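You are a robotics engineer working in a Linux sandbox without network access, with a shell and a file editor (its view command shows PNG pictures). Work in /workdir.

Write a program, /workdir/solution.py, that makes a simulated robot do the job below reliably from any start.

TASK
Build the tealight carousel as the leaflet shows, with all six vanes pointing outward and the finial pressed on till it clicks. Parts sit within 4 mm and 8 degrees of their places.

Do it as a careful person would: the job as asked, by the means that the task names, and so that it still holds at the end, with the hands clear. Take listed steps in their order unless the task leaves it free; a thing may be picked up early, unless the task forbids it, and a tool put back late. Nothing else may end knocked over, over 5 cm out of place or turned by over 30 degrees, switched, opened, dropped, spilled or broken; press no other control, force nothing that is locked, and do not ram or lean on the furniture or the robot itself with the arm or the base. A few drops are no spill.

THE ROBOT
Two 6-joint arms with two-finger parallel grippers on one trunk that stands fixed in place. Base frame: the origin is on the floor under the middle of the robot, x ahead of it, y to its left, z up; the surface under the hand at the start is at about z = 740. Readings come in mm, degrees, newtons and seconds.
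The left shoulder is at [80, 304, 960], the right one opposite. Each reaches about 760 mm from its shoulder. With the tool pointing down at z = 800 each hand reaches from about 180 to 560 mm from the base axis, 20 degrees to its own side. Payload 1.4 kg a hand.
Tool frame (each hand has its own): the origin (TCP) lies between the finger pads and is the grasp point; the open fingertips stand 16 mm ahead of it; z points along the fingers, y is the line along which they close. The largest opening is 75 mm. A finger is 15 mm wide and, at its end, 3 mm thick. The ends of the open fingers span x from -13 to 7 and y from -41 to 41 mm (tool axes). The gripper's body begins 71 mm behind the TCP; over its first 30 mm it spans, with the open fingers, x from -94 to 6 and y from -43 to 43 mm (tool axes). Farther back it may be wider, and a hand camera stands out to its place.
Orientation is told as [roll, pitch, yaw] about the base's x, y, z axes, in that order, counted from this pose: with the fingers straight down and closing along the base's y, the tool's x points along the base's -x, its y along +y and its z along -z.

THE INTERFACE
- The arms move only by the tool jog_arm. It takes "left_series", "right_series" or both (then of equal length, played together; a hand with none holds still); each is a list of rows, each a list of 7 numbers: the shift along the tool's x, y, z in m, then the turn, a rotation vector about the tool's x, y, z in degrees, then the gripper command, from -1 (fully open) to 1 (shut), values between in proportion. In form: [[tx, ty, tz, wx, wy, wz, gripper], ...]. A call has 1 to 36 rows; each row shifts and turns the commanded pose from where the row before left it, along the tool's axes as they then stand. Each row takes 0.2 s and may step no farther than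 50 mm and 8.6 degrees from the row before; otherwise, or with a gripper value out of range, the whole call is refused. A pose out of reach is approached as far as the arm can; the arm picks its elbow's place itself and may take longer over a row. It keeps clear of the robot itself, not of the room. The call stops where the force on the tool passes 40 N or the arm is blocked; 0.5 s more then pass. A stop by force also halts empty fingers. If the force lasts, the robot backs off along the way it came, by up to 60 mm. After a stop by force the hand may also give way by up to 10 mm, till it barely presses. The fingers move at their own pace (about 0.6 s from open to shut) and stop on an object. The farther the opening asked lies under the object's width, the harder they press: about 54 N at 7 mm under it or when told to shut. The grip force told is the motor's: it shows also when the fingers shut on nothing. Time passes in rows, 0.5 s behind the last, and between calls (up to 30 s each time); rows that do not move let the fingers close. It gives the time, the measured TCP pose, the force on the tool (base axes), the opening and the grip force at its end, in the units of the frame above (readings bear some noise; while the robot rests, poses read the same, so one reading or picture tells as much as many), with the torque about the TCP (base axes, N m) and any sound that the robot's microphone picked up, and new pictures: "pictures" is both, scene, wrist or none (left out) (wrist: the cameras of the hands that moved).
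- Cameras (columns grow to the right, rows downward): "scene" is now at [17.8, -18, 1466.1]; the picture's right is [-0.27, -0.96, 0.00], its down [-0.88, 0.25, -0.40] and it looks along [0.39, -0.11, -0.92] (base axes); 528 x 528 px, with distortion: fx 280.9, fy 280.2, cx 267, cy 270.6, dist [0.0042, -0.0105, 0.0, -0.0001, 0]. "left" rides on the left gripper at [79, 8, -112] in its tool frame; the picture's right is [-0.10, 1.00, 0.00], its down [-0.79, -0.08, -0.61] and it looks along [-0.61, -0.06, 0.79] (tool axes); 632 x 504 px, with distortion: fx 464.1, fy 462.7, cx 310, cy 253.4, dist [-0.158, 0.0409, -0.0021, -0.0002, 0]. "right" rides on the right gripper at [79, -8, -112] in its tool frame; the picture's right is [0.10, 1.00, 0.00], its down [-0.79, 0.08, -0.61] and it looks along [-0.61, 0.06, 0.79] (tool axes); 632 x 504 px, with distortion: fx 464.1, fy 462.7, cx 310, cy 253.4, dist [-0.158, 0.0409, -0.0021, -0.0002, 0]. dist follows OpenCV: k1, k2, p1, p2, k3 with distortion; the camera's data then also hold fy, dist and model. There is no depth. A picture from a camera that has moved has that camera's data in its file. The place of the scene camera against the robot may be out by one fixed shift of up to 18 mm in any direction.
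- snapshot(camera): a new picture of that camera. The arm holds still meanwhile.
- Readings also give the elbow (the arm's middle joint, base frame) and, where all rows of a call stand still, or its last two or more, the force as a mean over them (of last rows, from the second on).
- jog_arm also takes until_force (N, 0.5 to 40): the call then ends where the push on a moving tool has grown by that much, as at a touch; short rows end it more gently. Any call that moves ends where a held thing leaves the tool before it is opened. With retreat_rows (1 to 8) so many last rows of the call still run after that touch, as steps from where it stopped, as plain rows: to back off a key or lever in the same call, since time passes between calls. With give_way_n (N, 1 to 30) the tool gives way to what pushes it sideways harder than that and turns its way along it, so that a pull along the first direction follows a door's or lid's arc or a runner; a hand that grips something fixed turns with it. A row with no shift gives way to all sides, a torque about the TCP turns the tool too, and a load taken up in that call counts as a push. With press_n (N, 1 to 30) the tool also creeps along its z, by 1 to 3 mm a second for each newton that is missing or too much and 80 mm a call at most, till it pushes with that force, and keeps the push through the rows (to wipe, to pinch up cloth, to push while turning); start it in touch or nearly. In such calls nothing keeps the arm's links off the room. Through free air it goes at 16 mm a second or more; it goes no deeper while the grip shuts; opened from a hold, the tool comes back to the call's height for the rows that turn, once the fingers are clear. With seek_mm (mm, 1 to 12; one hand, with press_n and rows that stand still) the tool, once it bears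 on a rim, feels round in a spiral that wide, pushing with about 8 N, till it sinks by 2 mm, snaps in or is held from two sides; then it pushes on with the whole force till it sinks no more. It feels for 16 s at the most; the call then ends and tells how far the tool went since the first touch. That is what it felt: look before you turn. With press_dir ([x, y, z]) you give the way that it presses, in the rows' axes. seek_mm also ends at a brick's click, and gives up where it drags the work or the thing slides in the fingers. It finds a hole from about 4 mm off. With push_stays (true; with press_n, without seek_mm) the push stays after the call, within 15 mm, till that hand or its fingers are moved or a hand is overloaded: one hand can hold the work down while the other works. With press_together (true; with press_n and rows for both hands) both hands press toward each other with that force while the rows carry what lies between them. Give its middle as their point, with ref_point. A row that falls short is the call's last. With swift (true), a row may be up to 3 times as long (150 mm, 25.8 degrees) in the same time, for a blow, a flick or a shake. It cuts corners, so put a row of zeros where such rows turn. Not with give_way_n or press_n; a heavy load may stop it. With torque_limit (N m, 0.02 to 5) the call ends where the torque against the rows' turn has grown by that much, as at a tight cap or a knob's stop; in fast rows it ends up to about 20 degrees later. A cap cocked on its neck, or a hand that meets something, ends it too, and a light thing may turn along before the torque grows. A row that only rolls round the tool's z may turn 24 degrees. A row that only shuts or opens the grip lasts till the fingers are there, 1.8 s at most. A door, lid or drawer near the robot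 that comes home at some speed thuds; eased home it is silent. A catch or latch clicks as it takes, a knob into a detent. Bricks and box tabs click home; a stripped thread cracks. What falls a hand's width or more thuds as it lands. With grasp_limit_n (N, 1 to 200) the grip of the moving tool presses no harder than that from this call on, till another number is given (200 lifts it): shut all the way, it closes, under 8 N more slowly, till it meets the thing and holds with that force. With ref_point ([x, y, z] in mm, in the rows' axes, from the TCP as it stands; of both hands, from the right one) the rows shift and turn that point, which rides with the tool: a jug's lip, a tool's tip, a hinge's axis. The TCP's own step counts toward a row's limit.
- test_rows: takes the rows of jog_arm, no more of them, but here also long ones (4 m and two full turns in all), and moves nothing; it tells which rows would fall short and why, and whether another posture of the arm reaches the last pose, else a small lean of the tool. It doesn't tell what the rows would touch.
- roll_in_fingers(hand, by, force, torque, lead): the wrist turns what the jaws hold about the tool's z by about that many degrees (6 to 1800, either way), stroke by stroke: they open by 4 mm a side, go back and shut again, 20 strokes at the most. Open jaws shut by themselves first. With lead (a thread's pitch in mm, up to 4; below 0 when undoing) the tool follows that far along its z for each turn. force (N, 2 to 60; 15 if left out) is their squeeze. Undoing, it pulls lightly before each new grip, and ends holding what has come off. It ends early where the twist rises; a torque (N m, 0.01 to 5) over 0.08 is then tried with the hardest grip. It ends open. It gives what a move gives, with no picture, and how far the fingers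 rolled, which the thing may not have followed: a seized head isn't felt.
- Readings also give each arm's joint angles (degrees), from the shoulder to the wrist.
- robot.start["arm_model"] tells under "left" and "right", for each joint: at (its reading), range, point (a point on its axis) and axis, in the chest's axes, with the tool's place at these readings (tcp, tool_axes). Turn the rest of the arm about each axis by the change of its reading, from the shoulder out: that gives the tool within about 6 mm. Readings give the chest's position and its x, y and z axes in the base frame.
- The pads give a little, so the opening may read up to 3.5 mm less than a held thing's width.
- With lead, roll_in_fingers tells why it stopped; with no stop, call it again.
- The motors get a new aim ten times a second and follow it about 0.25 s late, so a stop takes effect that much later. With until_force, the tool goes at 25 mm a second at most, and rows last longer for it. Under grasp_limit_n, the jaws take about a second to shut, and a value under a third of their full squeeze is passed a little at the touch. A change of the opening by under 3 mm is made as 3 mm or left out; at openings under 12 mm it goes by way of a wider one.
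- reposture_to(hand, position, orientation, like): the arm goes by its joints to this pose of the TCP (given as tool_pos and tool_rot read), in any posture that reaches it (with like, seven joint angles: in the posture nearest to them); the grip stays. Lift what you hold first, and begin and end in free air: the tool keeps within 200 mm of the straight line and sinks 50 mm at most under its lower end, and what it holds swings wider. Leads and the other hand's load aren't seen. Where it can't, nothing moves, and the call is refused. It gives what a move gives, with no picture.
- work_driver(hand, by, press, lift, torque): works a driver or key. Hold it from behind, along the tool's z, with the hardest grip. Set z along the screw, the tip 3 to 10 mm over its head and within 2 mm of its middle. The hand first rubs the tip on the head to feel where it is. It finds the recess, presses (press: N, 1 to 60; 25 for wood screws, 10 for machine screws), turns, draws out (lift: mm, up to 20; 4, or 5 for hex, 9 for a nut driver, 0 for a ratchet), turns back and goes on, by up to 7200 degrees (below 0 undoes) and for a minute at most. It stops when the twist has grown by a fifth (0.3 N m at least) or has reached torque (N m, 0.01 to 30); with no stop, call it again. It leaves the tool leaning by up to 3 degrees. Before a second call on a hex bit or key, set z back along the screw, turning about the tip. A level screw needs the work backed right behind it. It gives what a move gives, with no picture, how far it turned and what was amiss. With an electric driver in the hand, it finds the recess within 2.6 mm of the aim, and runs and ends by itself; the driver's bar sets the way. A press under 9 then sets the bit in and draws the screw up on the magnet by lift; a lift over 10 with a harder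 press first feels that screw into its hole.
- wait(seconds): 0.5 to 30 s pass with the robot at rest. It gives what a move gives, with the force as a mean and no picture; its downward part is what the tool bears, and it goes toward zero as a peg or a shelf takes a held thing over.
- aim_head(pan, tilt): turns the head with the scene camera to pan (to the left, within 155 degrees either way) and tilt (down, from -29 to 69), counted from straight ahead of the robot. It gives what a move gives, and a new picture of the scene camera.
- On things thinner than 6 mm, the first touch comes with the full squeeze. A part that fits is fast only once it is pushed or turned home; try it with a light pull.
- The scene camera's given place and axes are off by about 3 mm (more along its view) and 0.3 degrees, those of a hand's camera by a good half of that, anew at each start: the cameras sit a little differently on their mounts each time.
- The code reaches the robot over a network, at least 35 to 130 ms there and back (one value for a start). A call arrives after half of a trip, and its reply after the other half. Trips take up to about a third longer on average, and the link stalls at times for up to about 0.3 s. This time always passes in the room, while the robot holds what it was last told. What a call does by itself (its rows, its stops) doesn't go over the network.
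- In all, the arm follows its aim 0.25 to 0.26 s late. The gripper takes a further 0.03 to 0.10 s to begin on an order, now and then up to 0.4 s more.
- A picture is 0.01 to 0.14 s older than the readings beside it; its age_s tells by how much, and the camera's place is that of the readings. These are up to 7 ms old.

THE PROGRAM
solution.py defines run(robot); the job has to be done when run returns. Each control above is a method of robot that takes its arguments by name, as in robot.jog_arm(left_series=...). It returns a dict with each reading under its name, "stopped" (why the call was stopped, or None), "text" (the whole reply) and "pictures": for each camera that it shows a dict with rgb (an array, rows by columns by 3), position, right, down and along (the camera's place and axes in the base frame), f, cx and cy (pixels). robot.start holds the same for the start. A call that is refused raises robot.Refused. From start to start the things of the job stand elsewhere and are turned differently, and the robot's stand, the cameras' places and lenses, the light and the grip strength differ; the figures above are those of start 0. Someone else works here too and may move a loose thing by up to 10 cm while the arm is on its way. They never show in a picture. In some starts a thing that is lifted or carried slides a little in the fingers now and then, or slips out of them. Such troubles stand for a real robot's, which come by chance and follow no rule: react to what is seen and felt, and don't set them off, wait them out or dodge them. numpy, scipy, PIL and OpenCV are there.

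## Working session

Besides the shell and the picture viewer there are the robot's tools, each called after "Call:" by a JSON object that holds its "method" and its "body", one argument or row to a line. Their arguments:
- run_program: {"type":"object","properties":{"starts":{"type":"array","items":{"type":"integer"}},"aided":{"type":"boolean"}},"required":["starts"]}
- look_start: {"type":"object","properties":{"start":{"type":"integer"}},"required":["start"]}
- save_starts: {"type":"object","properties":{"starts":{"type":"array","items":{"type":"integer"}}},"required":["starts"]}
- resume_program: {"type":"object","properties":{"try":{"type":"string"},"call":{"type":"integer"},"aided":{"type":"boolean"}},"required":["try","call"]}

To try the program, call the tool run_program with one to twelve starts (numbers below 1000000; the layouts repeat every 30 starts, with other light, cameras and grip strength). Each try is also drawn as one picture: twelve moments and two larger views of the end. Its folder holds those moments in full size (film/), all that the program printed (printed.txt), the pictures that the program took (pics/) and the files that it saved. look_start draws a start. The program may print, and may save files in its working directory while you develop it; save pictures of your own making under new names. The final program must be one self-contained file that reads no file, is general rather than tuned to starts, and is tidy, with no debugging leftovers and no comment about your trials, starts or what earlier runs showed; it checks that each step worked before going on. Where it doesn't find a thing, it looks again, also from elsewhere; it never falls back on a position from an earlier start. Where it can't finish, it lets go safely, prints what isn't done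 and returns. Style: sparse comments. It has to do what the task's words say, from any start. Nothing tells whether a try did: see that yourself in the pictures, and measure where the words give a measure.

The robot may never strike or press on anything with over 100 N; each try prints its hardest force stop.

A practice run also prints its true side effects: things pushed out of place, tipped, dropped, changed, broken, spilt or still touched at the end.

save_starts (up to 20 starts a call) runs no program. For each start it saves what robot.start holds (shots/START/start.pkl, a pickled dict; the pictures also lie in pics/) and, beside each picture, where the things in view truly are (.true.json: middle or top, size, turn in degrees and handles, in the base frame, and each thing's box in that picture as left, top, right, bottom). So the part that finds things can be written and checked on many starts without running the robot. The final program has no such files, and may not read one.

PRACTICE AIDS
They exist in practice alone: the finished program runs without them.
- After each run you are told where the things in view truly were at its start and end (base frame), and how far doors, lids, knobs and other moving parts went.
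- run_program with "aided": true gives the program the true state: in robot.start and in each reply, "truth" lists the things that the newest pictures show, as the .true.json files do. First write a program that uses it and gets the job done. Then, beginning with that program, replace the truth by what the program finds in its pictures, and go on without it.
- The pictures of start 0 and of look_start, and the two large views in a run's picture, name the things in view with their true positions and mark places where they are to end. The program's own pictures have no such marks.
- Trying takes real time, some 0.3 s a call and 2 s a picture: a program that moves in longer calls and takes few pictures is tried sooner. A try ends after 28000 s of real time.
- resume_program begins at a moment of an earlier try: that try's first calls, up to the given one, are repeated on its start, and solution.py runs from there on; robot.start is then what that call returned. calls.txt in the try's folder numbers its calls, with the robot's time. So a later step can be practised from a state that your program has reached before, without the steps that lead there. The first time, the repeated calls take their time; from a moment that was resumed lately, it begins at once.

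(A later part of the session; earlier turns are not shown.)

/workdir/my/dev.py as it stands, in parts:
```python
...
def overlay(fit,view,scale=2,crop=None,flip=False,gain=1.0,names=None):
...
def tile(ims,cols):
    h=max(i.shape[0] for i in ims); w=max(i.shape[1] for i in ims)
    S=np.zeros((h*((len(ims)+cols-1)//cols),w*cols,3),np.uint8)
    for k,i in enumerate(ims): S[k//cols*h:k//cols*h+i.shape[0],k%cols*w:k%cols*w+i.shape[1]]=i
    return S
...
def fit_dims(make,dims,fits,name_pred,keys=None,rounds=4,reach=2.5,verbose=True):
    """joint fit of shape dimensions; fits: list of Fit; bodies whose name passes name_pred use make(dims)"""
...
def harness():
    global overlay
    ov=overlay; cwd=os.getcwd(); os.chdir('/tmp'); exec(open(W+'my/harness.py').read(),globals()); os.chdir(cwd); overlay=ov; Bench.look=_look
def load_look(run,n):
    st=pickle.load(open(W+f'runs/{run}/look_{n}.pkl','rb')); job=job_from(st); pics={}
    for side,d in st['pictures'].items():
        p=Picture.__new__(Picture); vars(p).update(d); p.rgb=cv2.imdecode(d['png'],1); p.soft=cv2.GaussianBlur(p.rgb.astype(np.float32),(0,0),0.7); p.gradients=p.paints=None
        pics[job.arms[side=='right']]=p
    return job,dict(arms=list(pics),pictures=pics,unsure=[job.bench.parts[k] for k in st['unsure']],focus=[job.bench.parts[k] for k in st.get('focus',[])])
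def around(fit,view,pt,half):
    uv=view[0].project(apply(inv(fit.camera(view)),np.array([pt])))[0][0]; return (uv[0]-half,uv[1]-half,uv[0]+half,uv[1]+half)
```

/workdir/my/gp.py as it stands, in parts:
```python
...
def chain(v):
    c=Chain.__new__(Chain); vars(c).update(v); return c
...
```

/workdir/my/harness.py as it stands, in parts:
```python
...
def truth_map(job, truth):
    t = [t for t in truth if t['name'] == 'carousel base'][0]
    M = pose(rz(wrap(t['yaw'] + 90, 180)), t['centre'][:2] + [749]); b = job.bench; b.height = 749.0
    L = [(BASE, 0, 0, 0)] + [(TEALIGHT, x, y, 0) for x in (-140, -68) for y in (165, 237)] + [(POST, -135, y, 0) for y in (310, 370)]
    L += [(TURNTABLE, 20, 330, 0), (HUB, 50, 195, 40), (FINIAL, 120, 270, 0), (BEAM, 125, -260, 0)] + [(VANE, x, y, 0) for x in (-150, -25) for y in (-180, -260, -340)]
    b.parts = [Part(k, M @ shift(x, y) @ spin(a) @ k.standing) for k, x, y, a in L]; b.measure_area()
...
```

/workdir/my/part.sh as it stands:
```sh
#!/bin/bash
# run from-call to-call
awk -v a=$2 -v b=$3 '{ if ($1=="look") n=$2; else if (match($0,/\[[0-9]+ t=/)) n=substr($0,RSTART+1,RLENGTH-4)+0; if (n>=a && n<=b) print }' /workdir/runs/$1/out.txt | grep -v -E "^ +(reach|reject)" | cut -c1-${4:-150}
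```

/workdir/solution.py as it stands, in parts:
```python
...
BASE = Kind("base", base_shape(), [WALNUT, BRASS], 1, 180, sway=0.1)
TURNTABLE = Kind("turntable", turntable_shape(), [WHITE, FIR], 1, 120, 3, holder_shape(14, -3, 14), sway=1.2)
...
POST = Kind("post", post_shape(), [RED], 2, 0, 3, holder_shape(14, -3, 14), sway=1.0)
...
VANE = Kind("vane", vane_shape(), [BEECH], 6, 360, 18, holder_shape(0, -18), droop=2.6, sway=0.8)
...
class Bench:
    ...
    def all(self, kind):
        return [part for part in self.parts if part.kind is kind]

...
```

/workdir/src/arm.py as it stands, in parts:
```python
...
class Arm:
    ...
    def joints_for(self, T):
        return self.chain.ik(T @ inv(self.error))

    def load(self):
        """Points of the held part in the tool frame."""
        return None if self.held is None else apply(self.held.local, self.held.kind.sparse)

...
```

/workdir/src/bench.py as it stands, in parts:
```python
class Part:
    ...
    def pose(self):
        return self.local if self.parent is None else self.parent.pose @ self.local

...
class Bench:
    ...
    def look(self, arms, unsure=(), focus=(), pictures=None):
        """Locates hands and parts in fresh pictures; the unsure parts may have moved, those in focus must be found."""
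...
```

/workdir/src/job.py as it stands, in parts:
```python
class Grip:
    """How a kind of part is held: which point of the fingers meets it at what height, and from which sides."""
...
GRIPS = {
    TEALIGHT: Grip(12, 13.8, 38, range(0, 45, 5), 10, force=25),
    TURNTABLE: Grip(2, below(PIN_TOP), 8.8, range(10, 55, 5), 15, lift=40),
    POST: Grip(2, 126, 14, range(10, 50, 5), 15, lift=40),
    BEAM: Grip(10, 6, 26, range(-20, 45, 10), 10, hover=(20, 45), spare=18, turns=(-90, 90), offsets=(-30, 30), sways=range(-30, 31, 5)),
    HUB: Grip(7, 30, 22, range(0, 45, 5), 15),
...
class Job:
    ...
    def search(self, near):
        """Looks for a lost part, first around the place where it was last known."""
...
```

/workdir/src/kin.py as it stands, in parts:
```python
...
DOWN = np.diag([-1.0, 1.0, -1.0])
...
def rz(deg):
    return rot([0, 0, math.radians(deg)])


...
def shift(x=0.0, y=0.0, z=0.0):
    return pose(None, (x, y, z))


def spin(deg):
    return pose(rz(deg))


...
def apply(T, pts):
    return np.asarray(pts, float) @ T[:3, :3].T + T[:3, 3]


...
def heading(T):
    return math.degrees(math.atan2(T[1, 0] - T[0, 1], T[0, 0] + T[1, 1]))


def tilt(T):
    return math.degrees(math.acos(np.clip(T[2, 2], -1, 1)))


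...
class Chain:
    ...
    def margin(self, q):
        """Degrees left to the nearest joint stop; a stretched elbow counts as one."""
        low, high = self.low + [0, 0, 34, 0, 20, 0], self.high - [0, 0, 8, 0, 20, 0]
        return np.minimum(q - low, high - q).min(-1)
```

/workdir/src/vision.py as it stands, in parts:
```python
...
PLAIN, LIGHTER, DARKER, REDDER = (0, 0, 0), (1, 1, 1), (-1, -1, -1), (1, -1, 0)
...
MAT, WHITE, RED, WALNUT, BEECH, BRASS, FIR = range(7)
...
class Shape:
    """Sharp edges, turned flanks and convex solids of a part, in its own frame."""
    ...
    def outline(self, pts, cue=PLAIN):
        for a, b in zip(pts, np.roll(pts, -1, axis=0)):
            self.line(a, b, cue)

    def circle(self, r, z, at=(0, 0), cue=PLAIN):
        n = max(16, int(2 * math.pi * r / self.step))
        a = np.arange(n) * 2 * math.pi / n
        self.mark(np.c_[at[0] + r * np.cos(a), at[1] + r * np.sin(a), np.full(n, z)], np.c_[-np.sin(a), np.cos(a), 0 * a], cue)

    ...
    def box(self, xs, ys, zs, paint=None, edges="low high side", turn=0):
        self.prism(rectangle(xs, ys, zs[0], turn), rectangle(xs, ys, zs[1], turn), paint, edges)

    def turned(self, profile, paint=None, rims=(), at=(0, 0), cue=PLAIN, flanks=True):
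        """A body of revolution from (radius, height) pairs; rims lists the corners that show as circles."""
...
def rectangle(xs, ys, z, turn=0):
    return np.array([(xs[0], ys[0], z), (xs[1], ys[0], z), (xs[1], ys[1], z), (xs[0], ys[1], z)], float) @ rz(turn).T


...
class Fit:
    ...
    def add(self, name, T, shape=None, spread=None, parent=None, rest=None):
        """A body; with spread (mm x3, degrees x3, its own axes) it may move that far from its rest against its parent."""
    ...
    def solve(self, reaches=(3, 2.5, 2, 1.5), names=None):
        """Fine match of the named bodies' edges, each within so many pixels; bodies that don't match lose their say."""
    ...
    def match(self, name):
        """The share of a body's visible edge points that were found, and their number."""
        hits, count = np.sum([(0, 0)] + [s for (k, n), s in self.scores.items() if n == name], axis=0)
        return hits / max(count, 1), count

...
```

```bash
cd /workdir; cat > /tmp/cam.py <<'E'
exec(open('/workdir/my/dev.py').read()); harness()
import re
for run in ('018_start50','018_start7','018_start49','018_start39','018_start4','017_start20','017_start19'):
    rows=[]
    for f in glob.glob(W+f'runs/{run}/look_*.pkl'):
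        st=pickle.load(open(f,'rb'))
        for a in st['arms']:
            if a['side'] in st['pictures']:
                c=apply(a['read'],a['mount'][:3,3]); ct=apply(a['read']@a['error'],a['mount'][:3,3])
                d=lambda c:np.hypot(max(c[0]-152,0),max(c[2]-835,0))
                rows.append((d(c),st['n'],c.round(),d(ct),np.abs(a['aim']-a['q']).max(),a['side'][0],round(tilt(a['read']@pose(DOWN)))))
    print(run)
    last=-9
    for r in sorted([r for r in rows if r[0]<62],key=lambda r:r[1]):
        if r[1]-last>5 or r[4]>2: print('  ',r[1],r[5],f'read {r[0]:.0f} true {r[3]:.0f}',r[2],f'lag {r[4]:.1f} lean',r[6]); last=r[1]
E
python3 /tmp/cam.py | head -70
```

```text
018_start50
   24 r read 46 true 46 [166.  46. 878.] lag 0.3 lean 11
   77 r read 46 true 48 [170.  30. 878.] lag 0.2 lean 12
   97 r read 46 true 47 [170.  28. 878.] lag 0.2 lean 11
   372 r read 40 true 45 [ 156. -449.  875.] lag 0.2 lean 15
   411 r read 43 true 46 [ 157. -366.  878.] lag 0.2 lean 14
   447 r read 41 true 45 [ 155. -531.  876.] lag 0.3 lean 15
018_start7
   338 r read 56 true 62 [ 186. -564.  880.] lag 0.2 lean 26
   351 r read 52 true 58 [ 196. -480.  863.] lag 0.3 lean 21
   390 r read 55 true 60 [ 187. -400.  878.] lag 0.3 lean 25
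   400 r read 48 true 53 [ 191. -400.  864.] lag 1.0 lean 26
   410 r read 60 true 65 [ 190. -401.  882.] lag 0.2 lean 26
   420 r read 48 true 53 [ 192. -400.  862.] lag 0.8 lean 26
   430 r read 59 true 64 [ 188. -401.  882.] lag 0.3 lean 25
   440 r read 47 true 52 [ 190. -399.  863.] lag 1.0 lean 26
   450 r read 56 true 61 [ 186. -399.  880.] lag 0.2 lean 25
   460 r read 48 true 52 [ 190. -401.  863.] lag 1.0 lean 26
   470 r read 59 true 64 [ 189. -401.  881.] lag 0.3 lean 26
   480 r read 49 true 53 [ 192. -401.  864.] lag 0.9 lean 25
   490 r read 59 true 64 [ 189. -400.  881.] lag 0.2 lean 26
   500 r read 48 true 52 [ 190. -400.  864.] lag 1.0 lean 25
018_start49
   352 r read 44 true 43 [ 192. -232.  854.] lag 0.5 lean 30
   364 r read 46 true 44 [ 194. -312.  855.] lag 0.5 lean 29
   371 r read 46 true 43 [ 198. -309.  834.] lag 0.3 lean 30
   378 r read 44 true 41 [ 191. -311.  854.] lag 0.4 lean 30
   384 r read 61 true 58 [ 198. -310.  874.] lag 0.3 lean 32
018_start39
018_start4
017_start20
   22 r read 60 true 69 [203. -79. 867.] lag 0.2 lean 13
   52 r read 44 true 44 [170.  42. 876.] lag 0.4 lean 11
   397 r read 62 true 66 [ 157. -365.  897.] lag 0.5 lean 15
   436 r read 61 true 65 [ 156. -450.  896.] lag 0.4 lean 14
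017_start19
```

```bash
cd /workdir; head -c 1500 runs/019_start7/out.txt; echo ....; head -c 1500 runs/020_start7/out.txt; echo; my/part.sh 018_start7 384 406 170; cat my/exp8.py | head -20
```

```text
  look 391 r 892/1102 d=0.6mm,0.3° vane14:0.29/31 0.5s
....

  look 385 l 894/1022 d=0.3mm,0.1° r 674/798 d=2.7mm,4.2° 0.8s
 HUB 4.99 
 GRASP vane right 25.0 0.33 [385 t=906]
  look 388 r 1011/1308 d=3.9mm,4.9° 1.9s
  look 390 r 902/1122 d=0.7mm,0.3° vane14:0.31/32 0.5s
  look 395 r 825/1033 d=0.7mm,0.3° 0.3s
  look 400 r 798/1012 d=0.1mm,0.1° 0.2s
  look 405 r 827/1028 d=0.2mm,0.1° 0.2s
 TROUBLE the hand doesn't get to the vane [405 t=975]
 GRASP vane right 25.0 0.12 [405 t=975]
def run(robot):
    s = int(os.getcwd().split('start')[-1].split('_')[0])
    job = STATE['job'] = resumed(robot, f'008_start{s}', {0: 21, 1: 26, 2: 27}[s]); b = job.bench; r = job.robot
    left, arm = job.arms; part = arm.held; tip = part.local[:3, 3]
    T0 = shift(z=3) @ arm.pose; rnd = np.random.default_rng(1); data = []
    for name, up, side, rows, two in (('10 slow', 10, 1.2, 5, 0), ('10 fast', 10, 1.2, 2, 0), ('20 two', 20, 1.0, 5, 1), ('12 two slow', 12, 1.0, 8, 1), ('20 fast', 20, 1.2, 3, 0), ('10 1row', 10, 1.2, 1, 0)):
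        E = []
        for k in range(9):
            T = shift(*(rnd.normal(0, 1.0, 3) if k > 4 else np.zeros(3))) @ T0
            goal = arm.joints_for(T); top = arm.joints_for(shift(z=up) @ T); d = goal - top
            way = np.where(arm.joints_for(T0) - arm.joints_for(shift(z=up) @ T0) >= 0, 1.0, -1.0)
            back = goal - way * np.maximum(np.abs(d), side)
            aims = [back - lead(-way) * -1] * 2 + [back + lead(way)]
            if two:
                mid = np.where(np.abs(d) < 0.3, goal, top)
                aims += [back + (mid - back) * t + lead(way) for t in (0.5, 1)] + [mid + (goal - mid) * t + lead(way) for t in np.arange(1, rows + 1) / rows]
            else:
                aims += [back + (goal - back) * t + lead(way) for t in np.arange(1, rows + 1) / rows]
            arm.send(aims)
            E.append(np.r_[apply(arm.pose, tip) - apply(T, tip), arm.q - goal])
```

```bash
cd /workdir; cat runs/019_start7/printed.txt | head -20 | cut -c1-200; echo ...; cat runs/020_start7/printed.txt | head -30 | cut -c1-260; tail -25 runs/020_start7/solution.py; grep -E "reach" runs/018_start7/out.txt | sed -n '60,72p'
```

```text
1 [ 0.62 -0.51 -5.51] [-0.06  0.81  0.45 -0.19  0.49  0.67] [ 0.7 -0.1  1.9] ['time: 922.1', "right joints allow a turn about the tool's z of: [150.0, -100.0]"] [-23.6, 2.7, 0.0, 147.0, 7.8, 78.5, -21
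2 [-0.2   0.1  -9.09] [-0.36  0.92  0.51 -0.61 -0.58 -0.78] [1.4 0.3 2.2] ['time: 923.7', "right joints allow a turn about the tool's z of: [150.0, -100.0]"] [-23.6, 3.5, 0.0, 147.4, 6.9, 78.3, -21.7]
3 [ -0.12   1.1  -13.6 ] [ 0.18  0.83  0.46 -0.51  0.65  0.83] [-1.  -0.9  2.7] ['time: 925.6', "right joints allow a turn about the tool's z of: [150.0, -100.0]"] [-23.3, 4.4, 0.0, 147.8, 5.5, 78.4, 
4 [  0.2   -0.1  -14.09] [-0.35  1.51  0.88 -1.56 -0.58 -0.78] [0.1 0.1 2.3] ['time: 927.6', "right joints allow a turn about the tool's z of: [150.0, -100.0]"] [-23.6, 4.6, 0.0, 147.8, 5.2, 78.3, -21
5 [  0.72   1.31 -16.  ] [-0.05  2.    1.09 -2.23  0.26 -0.03] [-2.3 -0.7  1.6] ['time: 929.9', "right joints allow a turn about the tool's z of: [150.0, -100.0]"] [-23.1, 5.1, 0.0, 147.9, 4.7, 78.8, 
6 [  0.13   0.62 -15.99] [-0.57  2.96  1.41 -3.6  -0.91 -1.6 ] [-0.5  0.8  2.9] ['time: 932.7', "right joints allow a turn about the tool's z of: [150.0, -100.0]"] [-23.4, 5.1, 0.0, 147.9, 4.8, 78.6, 
7 [ -0.18   1.62 -16.08] [-0.8   3.93  1.74 -5.07 -1.03 -1.7 ] [-0.4 -0.8  1.4] ['time: 936.1', "right joints allow a turn about the tool's z of: [150.0, -100.0]"] [-23.2, 5.1, 0.0, 147.9, 4.9, 78.7, 
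every row is in reach
...
-385 0 250 every row is in reach
-385 0 270 every row is in reach
-385 15 280 right hand would fall short: row 31, 32, 33, 34, 35, 36 (row 31: the arm would meet the robot's body; short by 6.0 mm and 0.0 degrees; no clear posture reaches the last pose from here; it does with the tool turned by [-10.0, 11.0, -3.0] degrees abo
-385 25 290 right hand would fall short: row 23, 24, 25, 26, 27, 28, 29, 30, 31, 32, 33, 34, 35, 36 (row 23: the arm would meet the robot's body; short by 4.0 mm and 0.0 degrees; no clear posture reaches the last pose from here; it does with the tool turned by
-385 25 305 right hand would fall short: row 26, 27, 28, 29, 30, 31, 32, 33, 34, 35, 36 (row 26: the arm would m
-385 35 310 right hand would fall short: row 17, 18, 19, 20, 21, 22, 23, 24, 25, 26, 27, 28, 29, 30, 31, 32, 33,
-385 45 320 right hand would fall short: row 8, 9, 10, 11, 12, 13, 14, 15, 16, 17, 18, 19, 20, 21, 22, 23, 24, 2
-304 0 250 every row is in reach
-304 0 270 every row is in reach
-304 15 280 right hand would fall short: row 31, 32, 33, 34, 35, 36 (row 31: the arm would meet the robot's body
-304 25 290 right hand would fall short: row 23, 24, 25, 26, 27, 28, 29, 30, 31, 32, 33, 34, 35, 36 (row 23: the
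-304 25 305 right hand would fall short: row 26, 27, 28, 29, 30, 31, 32, 33, 34, 35, 36 (row 26: the arm would m
-304 35 310 right hand would fall short: row 17, 18, 19, 20, 21, 22, 23, 24, 25, 26, 27, 28, 29, 30, 31, 32, 33,
-304 45 320 right hand would fall short: row 8, 9, 10, 11, 12, 13, 14, 15, 16, 17, 18, 19, 20, 21, 22, 23, 24, 2
-150 0 250 right hand would fall short: row 1, 2, 3, 4, 5, 6, 7, 8, 9, 10, 11, 12, 13, 14, 15, 16, 17, 18, 19, 
-150 0 270 right hand would fall short: row 1, 2, 3, 4, 5, 6, 7, 8, 9, 10, 11, 12, 13, 14, 15, 16, 17, 18, 19, 
-150 15 280 right hand would fall short: row 1, 2, 3, 4, 5, 6, 7, 8, 9, 10, 11, 31, 32, 33, 34, 35, 36 (row 1: t
-150 25 290 right hand would fall short: row 1, 23, 24, 25, 26, 27, 28, 29, 30, 31, 32, 33, 34, 35, 36 (row 1: t
-150 25 305 right hand would fall short: row 1, 2, 26, 27, 28, 29, 30, 31, 32, 33, 34, 35, 36 (row 1: the arm wo
-150 35 310 right hand would fall short: row 1, 17, 18, 19, 20, 21, 22, 23, 24, 25, 26, 27, 28, 29, 30, 31, 32, 
-150 45 320 right hand would fall short: row 8, 9, 10, 11, 12, 13, 14, 15, 16, 17, 18, 19, 20, 21, 22, 23, 24, 2
    import json, glob
    truth_map(job, [t for f in glob.glob(f'/workdir/shots/{s}/pics/*.true.json') for t in json.load(open(f))['things']])
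    for a, y in zip(job.arms, (-35, 0)):
        a.follow([a.joints_for(pointing(y, 0, np.r_[(a.chain.foot + rz(y) @ [235, 0, 0])[:2], 1010]))]); job.bench.look([a])
    return job
def offset_of(part, seat):
    T = inv(seat.pose) @ part.pose
    return f'off {T[:3, 3].round(2)} tilt {(T[:2, 2] * 57.3).round(2)} yaw {heading(T):.1f}'
def at_look(robot, run, n):
    job = STATE['job'] = job_from(pickle.load(open(f'/workdir/runs/{run}/look_{n}.pkl', 'rb')), Counted(robot, n))
    return job


def run(robot):
    job = at_look(robot, '018_start7', 390); b = job.bench; arm = job.arms[1]
    def row(a, b):
        s = twist(inv(a) @ b); return [*map(float, s[:3] / 1000), *map(float, np.degrees(s[3:])), 0.0]
    now = arm.chain.fk(arm.aim); k = 0
    for y in (-385, -304, -150):
      for lean, x in ((0, 250), (0, 270), (15, 280), (25, 290), (25, 305), (35, 310), (45, 320)):
        poses = [now, pointing(0, lean, (x + 60, y, 860))] + [pointing(0, lean, (x, y, z)) for z in np.arange(860, 755, -3)]
        t = robot.test_rows(right_series=[row(a, b) for a, b in zip(poses, poses[1:])])['text']
        print(y, lean, x, t[:260 if k < 4 else 100].replace('\n', ' | ')); k += 1


      reach [ 0.63  0.27 -8.31]
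      reach [ 0.64 -0.14 -7.32]
      reach [-0.46  0.04 -7.14]
      reach [-0.36 -0.24 -8.22]
      reach [ 0.29  0.03 -8.86]
      reach [ 0.2   0.03 -8.26]
      reach [ 0.42  0.02 -8.67]
      reach [-1.91 -0.06 -8.65]
      reach [ 0.   -0.38 -8.44]
      reach [ 0.52  0.11 -8.05]
      reach [-0.08 -0.78 -8.44]
      reach [ 0.73 -0.29 -7.85]
      reach [-1.07  1.47 -8.44]
```

```bash
cd /workdir; cat > /tmp/lean.py <<'E'
exec(open('/workdir/my/dev.py').read()); harness()
class R: pass
for s in (0,1,4,7,12,19,20,24,26):
    r=R(); r.start=pickle.load(open(W+f'shots/{s}/start.pkl','rb')); job=Job(r); b=job.bench; arm=job.arms[1]
    truth_map(job,[t for f in glob.glob(W+f'shots/{s}/pics/*.true.json') for t in json.load(open(f))['things']])
    base=b.all(BASE)[0]; x,y,_=base.pose[:3,3]-arm.chain.foot; sw=math.degrees(math.atan2(y,x))
    g=Grip(10,13,13,range(0,50,5),15,turns=(0,))
    print(s,base.pose[:2,3].round())
    for h,up in ((0,0),(0,40),(30,40)):
        T=shift(*base.pose[:2,3],749+200.5+up)@spin(sw+h)@shift(36,0,16)@g.poses
        print('   place',h,up,arm.chain.margin(arm.joints_for(T)).round())
    v=min(b.all(VANE),key=lambda v:v.pose[0,3]); c=apply(v.pose@g.poses[0],(0,0,0)); C=(v.pose@g.poses@np.r_[79,0,-112,1])
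    print('   trunk   ',np.hypot(np.maximum(C[:,0]-152,0),np.maximum(C[:,2]-835,0)).round())
    if s==24:
        tt=b.all(TURNTABLE)[0]; G=GRIPS[TURNTABLE]
        for a in job.arms:
            P=tt.pose@G.poses; S=base.pose@shift(z=8)@np.array([spin(t) for t in (0,120,240)])[:,None]@G.poses
            m1=np.minimum(a.chain.margin(a.joints_for(P)),a.chain.margin(a.joints_for(shift(z=40)@P))); m2=np.minimum(a.chain.margin(a.joints_for(S)),a.chain.margin(a.joints_for(shift(z=38)@S))).reshape(3,-1).max(0)
            k=np.argmax(np.minimum(m1,m2)); print('  tt',a.side,m1[k],m2[k],a.joints_for(P[k]))
E
python3 /tmp/lean.py
```

```text
0 [ 479. -201.]
   place 0 0 [-22. -22. -22.   3.  19.  29.  38.  47.  56.  64.]
   place 0 40 [-22. -22. -22. -22.  -1.  17.  28.  38.  46.  55.]
   place 30 40 [-22. -22. -22. -22.  -2.  14.  23.  32.  40.  44.]
   trunk    [134. 121. 109.  96.  84.  73.  63.  56.  51.  47.]
1 [ 466. -201.]
   place 0 0 [-22. -22.  -8.  11.  21.  30.  39.  48.  56.  64.]
   place 0 40 [-22. -22. -22. -22.   9.  20.  30.  38.  47.  56.]
   place 30 40 [-22. -22. -22. -15.   6.  16.  25.  33.  41.  44.]
   trunk    [111.  98.  85.  73.  60.  48.  37.  27.  22.  18.]
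4 [ 464. -127.]
   place 0 0 [-22. -22. -22.  -6.  14.  26.  37.  46.  54.  62.]
   place 0 40 [-22. -22. -22. -22. -12.  12.  25.  36.  45.  53.]
   place 30 40 [-22. -22. -22. -22. -15.   9.  21.  31.  39.  45.]
   trunk    [116. 104.  91.  78.  66.  54.  43.  34.  29.  25.]
7 [ 460. -205.]
   place 0 0 [-22. -22.  -0.  13.  22.  31.  40.  48.  57.  62.]
   place 0 40 [-22. -22. -22.  -6.  11.  21.  30.  39.  47.  56.]
   place 30 40 [-22. -22. -22.  -4.   8.  17.  25.  33.  41.  44.]
   trunk    [111.  98.  85.  73.  60.  48.  36.  27.  22.  18.]
12 [ 461. -165.]
   place 0 0 [-22. -22. -22.   9.  20.  30.  39.  47.  56.  64.]
   place 0 40 [-22. -22. -22. -22.   6.  19.  29.  38.  47.  55.]
   place 30 40 [-22. -22. -22. -22.   5.  15.  24.  32.  40.  44.]
   trunk    [107.  94.  82.  69.  56.  44.  32.  22.  17.  13.]
19 [470. -43.]
   place 0 0 [-22. -22. -22. -22. -22.  -2.  17.  29.  40.  49.]
   place 0 40 [-22. -22. -22. -22. -22. -22.  -3.  16.  29.  39.]
   place 30 40 [-22. -22. -22. -22. -22. -22. -14.  10.  23.  33.]
   trunk    [121. 108.  96.  83.  71.  59.  49.  40.  35.  31.]
20 [ 411. -176.]
   place 0 0 [-10.   1.  11.  19.  27.  35.  42.  50.  58.  53.]
   place 0 40 [-24. -17.  -2.   8.  17.  25.  33.  41.  48.  56.]
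   place 30 40 [-24. -12.  -2.   7.  14.  22.  28.  35.  42.  44.]
   trunk    [79. 69. 58. 48. 38. 28. 17.  6.  0.  0.]
24 [ 517. -179.]
   place 0 0 [-22. -22. -22. -22. -22.   8.  23.  34.  44.  52.]
   place 0 40 [-22. -22. -22. -22. -22. -22.   7.  22.  34.  43.]
   place 30 40 [-22. -22. -22. -22. -22. -22.   1.  17.  28.  37.]
   trunk    [159. 146. 134. 122. 110. 100.  91.  84.  79.  75.]
  tt left 38.35086758929491 -7.999489442060927 [ -9.78  26.4  101.51   9.79 119.65  28.53]
  tt right 0.8342777104510333 44.26007358922686 [44.01 58.77 47.43 23.87 93.07  2.58]
26 [ 457. -199.]
   place 0 0 [-22. -22.   1.  13.  23.  31.  40.  48.  57.  62.]
   place 0 40 [-22. -22. -22.  -4.  11.  21.  30.  39.  48.  56.]
   place 30 40 [-22. -22. -22.  -3.   9.  17.  26.  33.  41.  44.]
   trunk    [108.  96.  83.  70.  58.  45.  34.  24.  19.  15.]
```

```bash
cd /workdir; grep -n GRASP runs/018_start50/out.txt | cut -c1-70 | tail -12; cat > /tmp/v.py <<'E'
exec(open('/workdir/my/dev.py').read()); harness()
ims=[]
for run,n in (('018_start50',486),('018_start50',520),('018_start50',332)):
    ns=sorted(int(f.split('_')[-1][:-4]) for f in glob.glob(W+f'runs/{run}/look_*.pkl')); n=min(k for k in ns if k>=n)
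    job,k=load_look(run,n); p=list(k['pictures'].values())[0]; ims.append(p.rgb[::-1,::-1,::-1]); print(n)
cv2.imwrite(W+'my/a.png',tile(ims,3))
E
python3 /tmp/v.py
```

```text
193: GRASP post right 15.0 59.07 [212 t=570]
221: GRASP post right 25.0 70.16 [249 t=667]
246: GRASP beam right 15.0 -89.55 [282 t=750]
284: GRASP hub right 30.0 30.15 [328 t=837]
313: GRASP vane right 15.0 -0.56 [365 t=938]
337: GRASP vane right 15.0 0.05 [403 t=1032]
362: GRASP vane right 15.0 -1.46 [440 t=1129]
391: GRASP vane right 20.0 -0.52 [486 t=1241]
418: GRASP vane right 20.0 -0.0 [526 t=1344]
466: GRASP vane right 20.0 -0.14 [589 t=1521]
501: GRASP finial right 35.0 20.0 [647 t=1692]
506: GRASP finial right 40.0 30.26 [654 t=1716]
486
526
332
```

View /workdir/my/a.png

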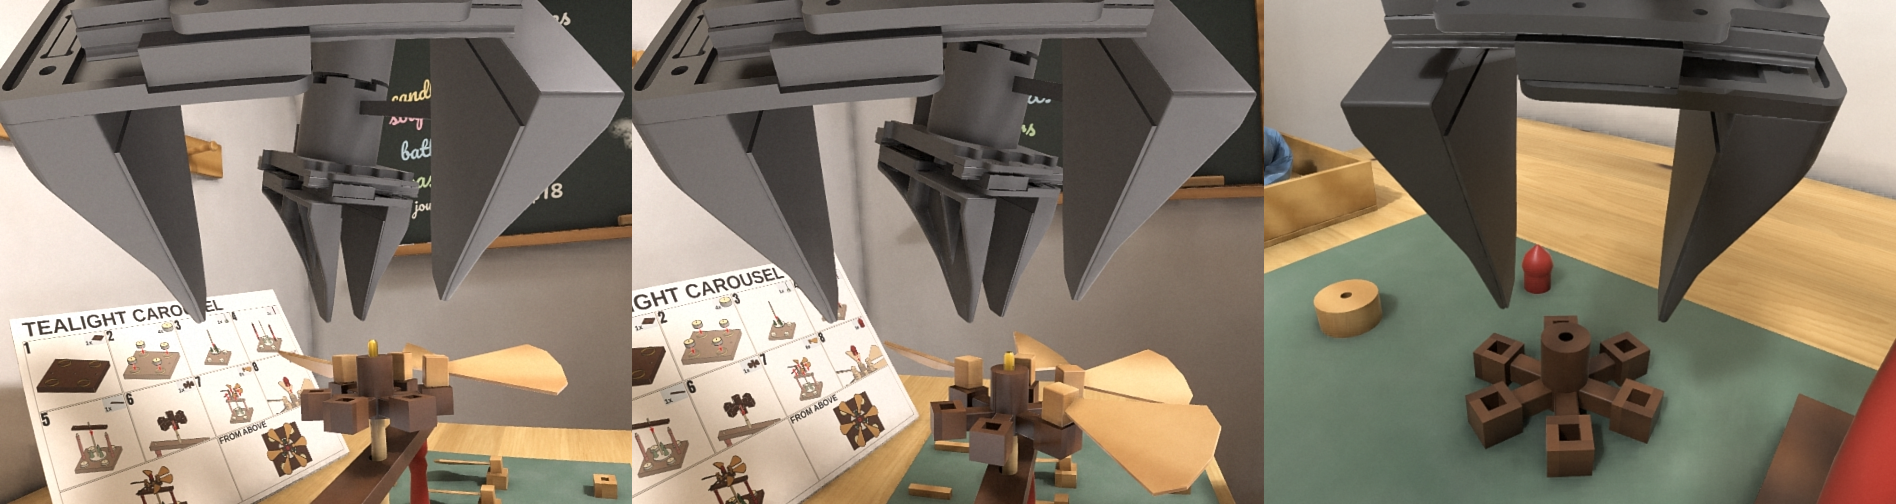

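```bash
cd /workdir; cat > /tmp/v.py <<'E'
exec(open('/workdir/my/dev.py').read()); harness()
def stand(d):
    s=Shape(1.0); s.box((-d['w'],d['w']),(-d['v'],d['v']),(-18,d['top']),BEECH,'low high side')
    s.outline(rectangle((-d['h'],d['h']),(-d['h'],d['h']),d['top']),DARKER); return s
def cup(d):
    s=Shape(1.0); s.turned([(d['r'],-3),(d['r'],d['top'])],BEECH,(0,1)); s.circle(d['h'],d['top'],cue=DARKER); return s
ims=[]
for make,dims,holder,looks in ((stand,dict(w=12,v=12,top=0,h=4.3),VANE.holder,(('018_start50',407),('018_start50',444),('018_start50',490),('018_start7',388),('018_start13',456))),
    (cup,dict(r=14,top=14,h=4.3),POST.holder,(('018_start50',253),('018_start7',222),('018_start13',262))),
    (cup,dict(r=14,top=14,h=3.3),TURNTABLE.holder,(('018_start50',332),('018_start50',216),('018_start7',300),('018_start13',354)))):
    fits=[]
    for run,n in looks:
        ns=sorted(int(f.split('_')[-1][:-4]) for f in glob.glob(W+f'runs/{run}/look_*.pkl')); n=min(k for k in ns if k>=n)
        job,k=load_look(run,n); b=job.bench; fx=[T for T,s in b.fixtures if s is holder]; b.fixtures=[]
        fit=b.look(**k)
        for i,T in enumerate(fx):
            fit.add(f's{i}',pose(rz(heading(T)),T[:3,3]),make(dims),(1.5,1.5,0.2,0.1,0.1,2))
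        fit.search([f's{i}' for i in range(len(fx))]).solve(); fits.append(fit)
    d=fit_dims(make,dims,fits,lambda n:isinstance(n,str),reach=4)
    d=fit_dims(make,d,fits,lambda n:isinstance(n,str),reach=2)
    for fit in fits:
        for n in fit.shapes:
            if isinstance(n,str) and fit.match(n)[1]>30:
                print('  ',fit.match(n)); 
                if len(ims)<12: ims.append(overlay(fit,fit.views[0],2.5,around(fit,fit.views[0],fit.poses[n][:3,3],50),True))
cv2.imwrite(W+'my/a.png',tile(ims,6))
E
python3 /tmp/v.py
```

```text
Traceback (most recent call last):
  File "/tmp/v.py", line 18, in <module>
    fit.search([f's{i}' for i in range(len(fx))]).solve(); fits.append(fit)
    ~~~~~~~~~~^^^^^^^^^^^^^^^^^^^^^^^^^^^^^^^^^^^
  File "<string>", line 282, in search
ValueError: operands could not be broadcast together with shapes (114,114) (108,108) (114,114) 
```

View /workdir/my/a.png

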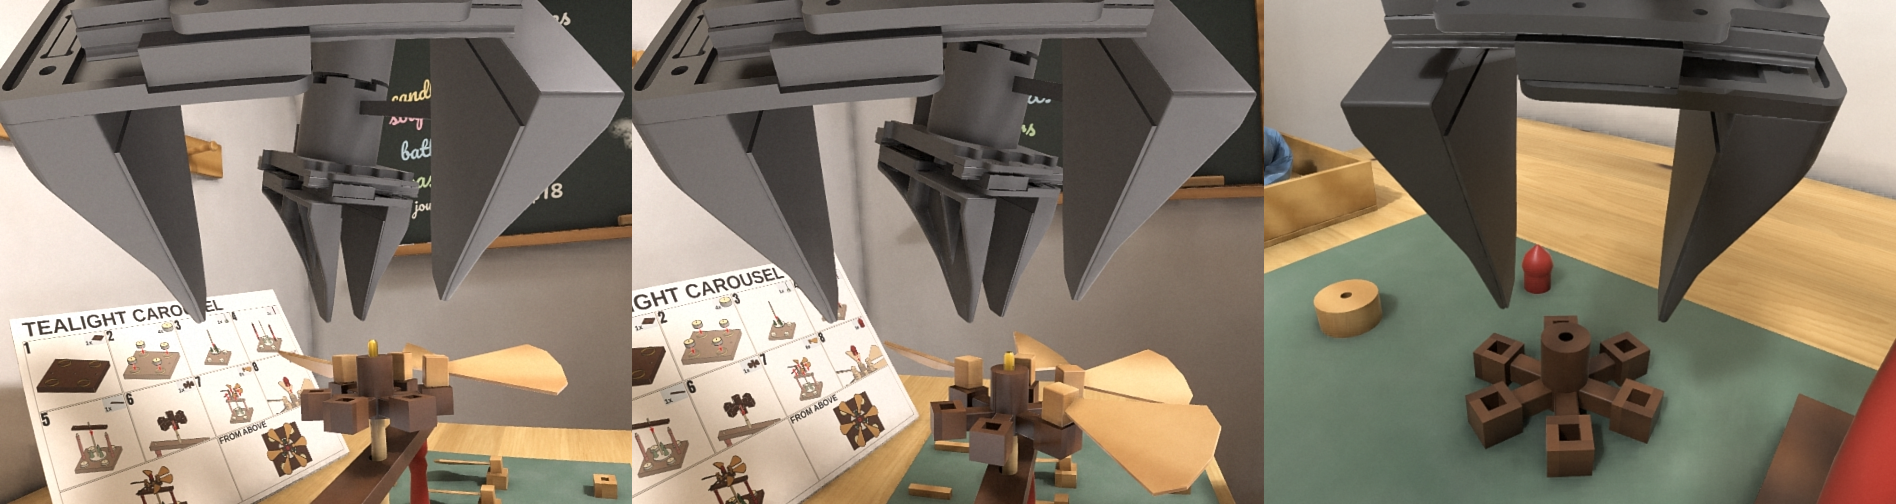

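```bash
cd /workdir; sed -i "s/        fit.search(\[f's{i}'/        fit.solve((2,2),b.parts).search([f's{i}'/" /tmp/v.py; python3 /tmp/v.py
```

```text
w=12.11(0.05) v=12.10(0.04) top=0.01(0.09) h=4.26(0.05)
w=12.10(0.05) v=12.09(0.04) top=-0.00(0.09) h=4.25(0.05)
   (np.float64(0.994475138121547), np.int64(181))
   (np.float64(0.9878048780487805), np.int64(164))
   (np.float64(0.993421052631579), np.int64(152))
   (np.float64(1.0), np.int64(177))
r=14.00(4.47) top=14.00(4.47) h=4.30(4.47)
r=14.00(4.47) top=14.00(4.47) h=4.30(4.47)
r=15.23(0.14) top=13.98(0.17) h=3.36(0.42)
r=15.83(0.17) top=13.90(0.18) h=3.19(0.46)
   (np.float64(0.3867924528301887), np.int64(106))
   (np.float64(0.38823529411764707), np.int64(85))
   (np.float64(0.39473684210526316), np.int64(114))
   (np.float64(0.3925233644859813), np.int64(107))
```

```bash
cd /workdir; sed -i "s/dict(r=14,top=14,h=3.3)/dict(r=17.5,top=14,h=3.3)/; s/dict(r=14,top=14,h=4.3),POST.holder,(('018_start50',253),('018_start7',222),('018_start13',262))/dict(r=14,top=14,h=4.3),POST.holder,(('018_start50',222),('018_start50',259),('018_start7',196),('018_start7',228),('018_start13',268))/" /tmp/v.py; python3 /tmp/v.py
```

```text
w=12.11(0.05) v=12.10(0.04) top=0.01(0.09) h=4.26(0.05)
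w=12.10(0.05) v=12.09(0.04) top=-0.00(0.09) h=4.25(0.05)
   (np.float64(0.994475138121547), np.int64(181))
   (np.float64(0.9878048780487805), np.int64(164))
   (np.float64(0.993421052631579), np.int64(152))
   (np.float64(1.0), np.int64(177))
r=14.00(4.47) top=14.00(4.47) h=4.30(4.47)
r=14.00(4.47) top=14.00(4.47) h=4.30(4.47)
r=18.01(0.07) top=13.91(0.11) h=2.96(0.13)
r=18.00(0.07) top=13.92(0.11) h=2.97(0.13)
   (np.float64(0.9913793103448276), np.int64(116))
   (np.float64(0.979381443298969), np.int64(97))
   (np.float64(1.0), np.int64(124))
   (np.float64(1.0), np.int64(115))
```

View /workdir/my/a.png

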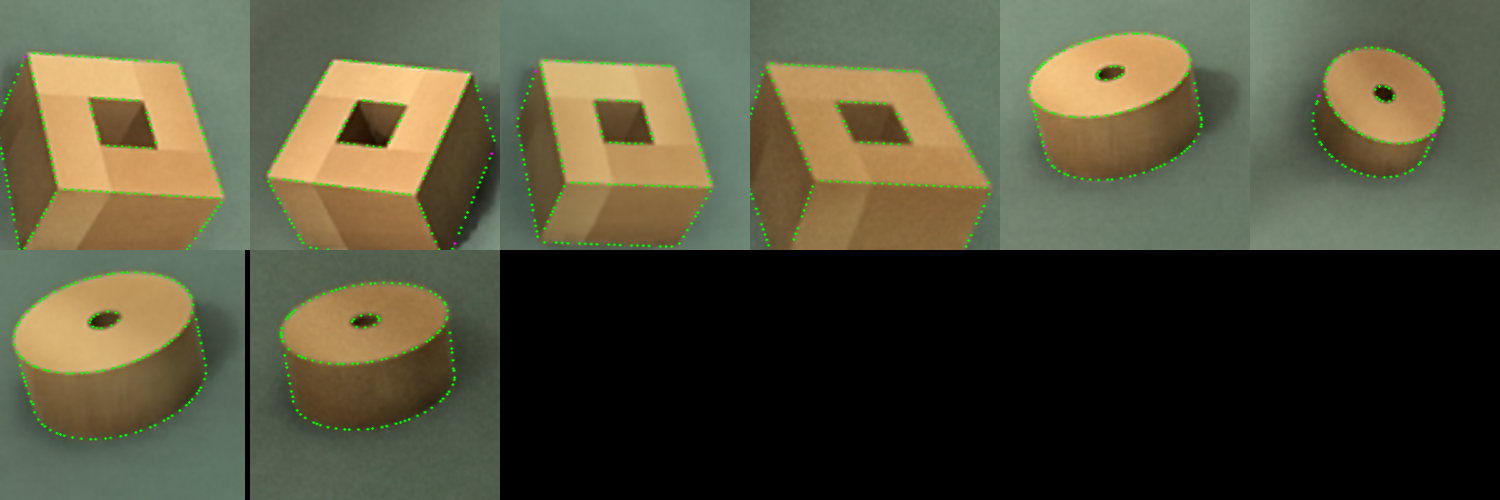

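```bash
cd /workdir; cat > /tmp/v.py <<'E'
exec(open('/workdir/my/dev.py').read()); harness()
def cup(d):
    s=Shape(1.0); s.turned([(d['r'],-3),(d['r'],d['top'])],BEECH,(0,1)); return s
dims=dict(r=14,top=14); fits=[]
for run in ('018_start50','018_start7'):
  ns=sorted(int(f.split('_')[-1][:-4]) for f in glob.glob(W+f'runs/{run}/look_*.pkl'))
  for n in ns[1:8]:
    job,k=load_look(run,n); b=job.bench
    if not b.all(POST): continue
    for p in b.all(POST): p.holder=None
    fit=b.look(**k)
    for i,p in enumerate(b.all(POST)): fit.add(f's{i}',pose(None,p.pose[:3,3]),cup(dims),(1.5,1.5,0.2,0.1,0.1,2))
    fit.solve((4,4,3,3)); fits.append(fit)
d=fit_dims(cup,dims,fits,lambda n:isinstance(n,str),reach=4); d=fit_dims(cup,d,fits,lambda n:isinstance(n,str),reach=2)
print([(round(f.match(n)[0],2),int(f.match(n)[1])) for f in fits for n in f.shapes if isinstance(n,str)])
E
python3 /tmp/v.py
```

```text
r=14.03(0.04) top=13.93(0.09)
r=14.00(0.04) top=13.85(0.10)
[(np.float64(0.0), 0), (np.float64(0.0), 0), (np.float64(0.0), 0), (np.float64(0.92), 48), (np.float64(0.96), 51), (np.float64(0.0), 0), (np.float64(0.0), 0), (np.float64(0.98), 90), (np.float64(0.99), 85), (np.float64(0.0), 0), (np.float64(0.0), 0), (np.float64(0.0), 0), (np.float64(0.0), 0), (np.float64(0.0), 0), (np.float64(0.0), 0), (np.float64(0.94), 52), (np.float64(0.93), 58), (np.float64(0.91), 57), (np.float64(0.98), 56), (np.float64(0.97), 89), (np.float64(1.0), 81), (np.float64(1.0), 72), (np.float64(0.99), 88)]
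```

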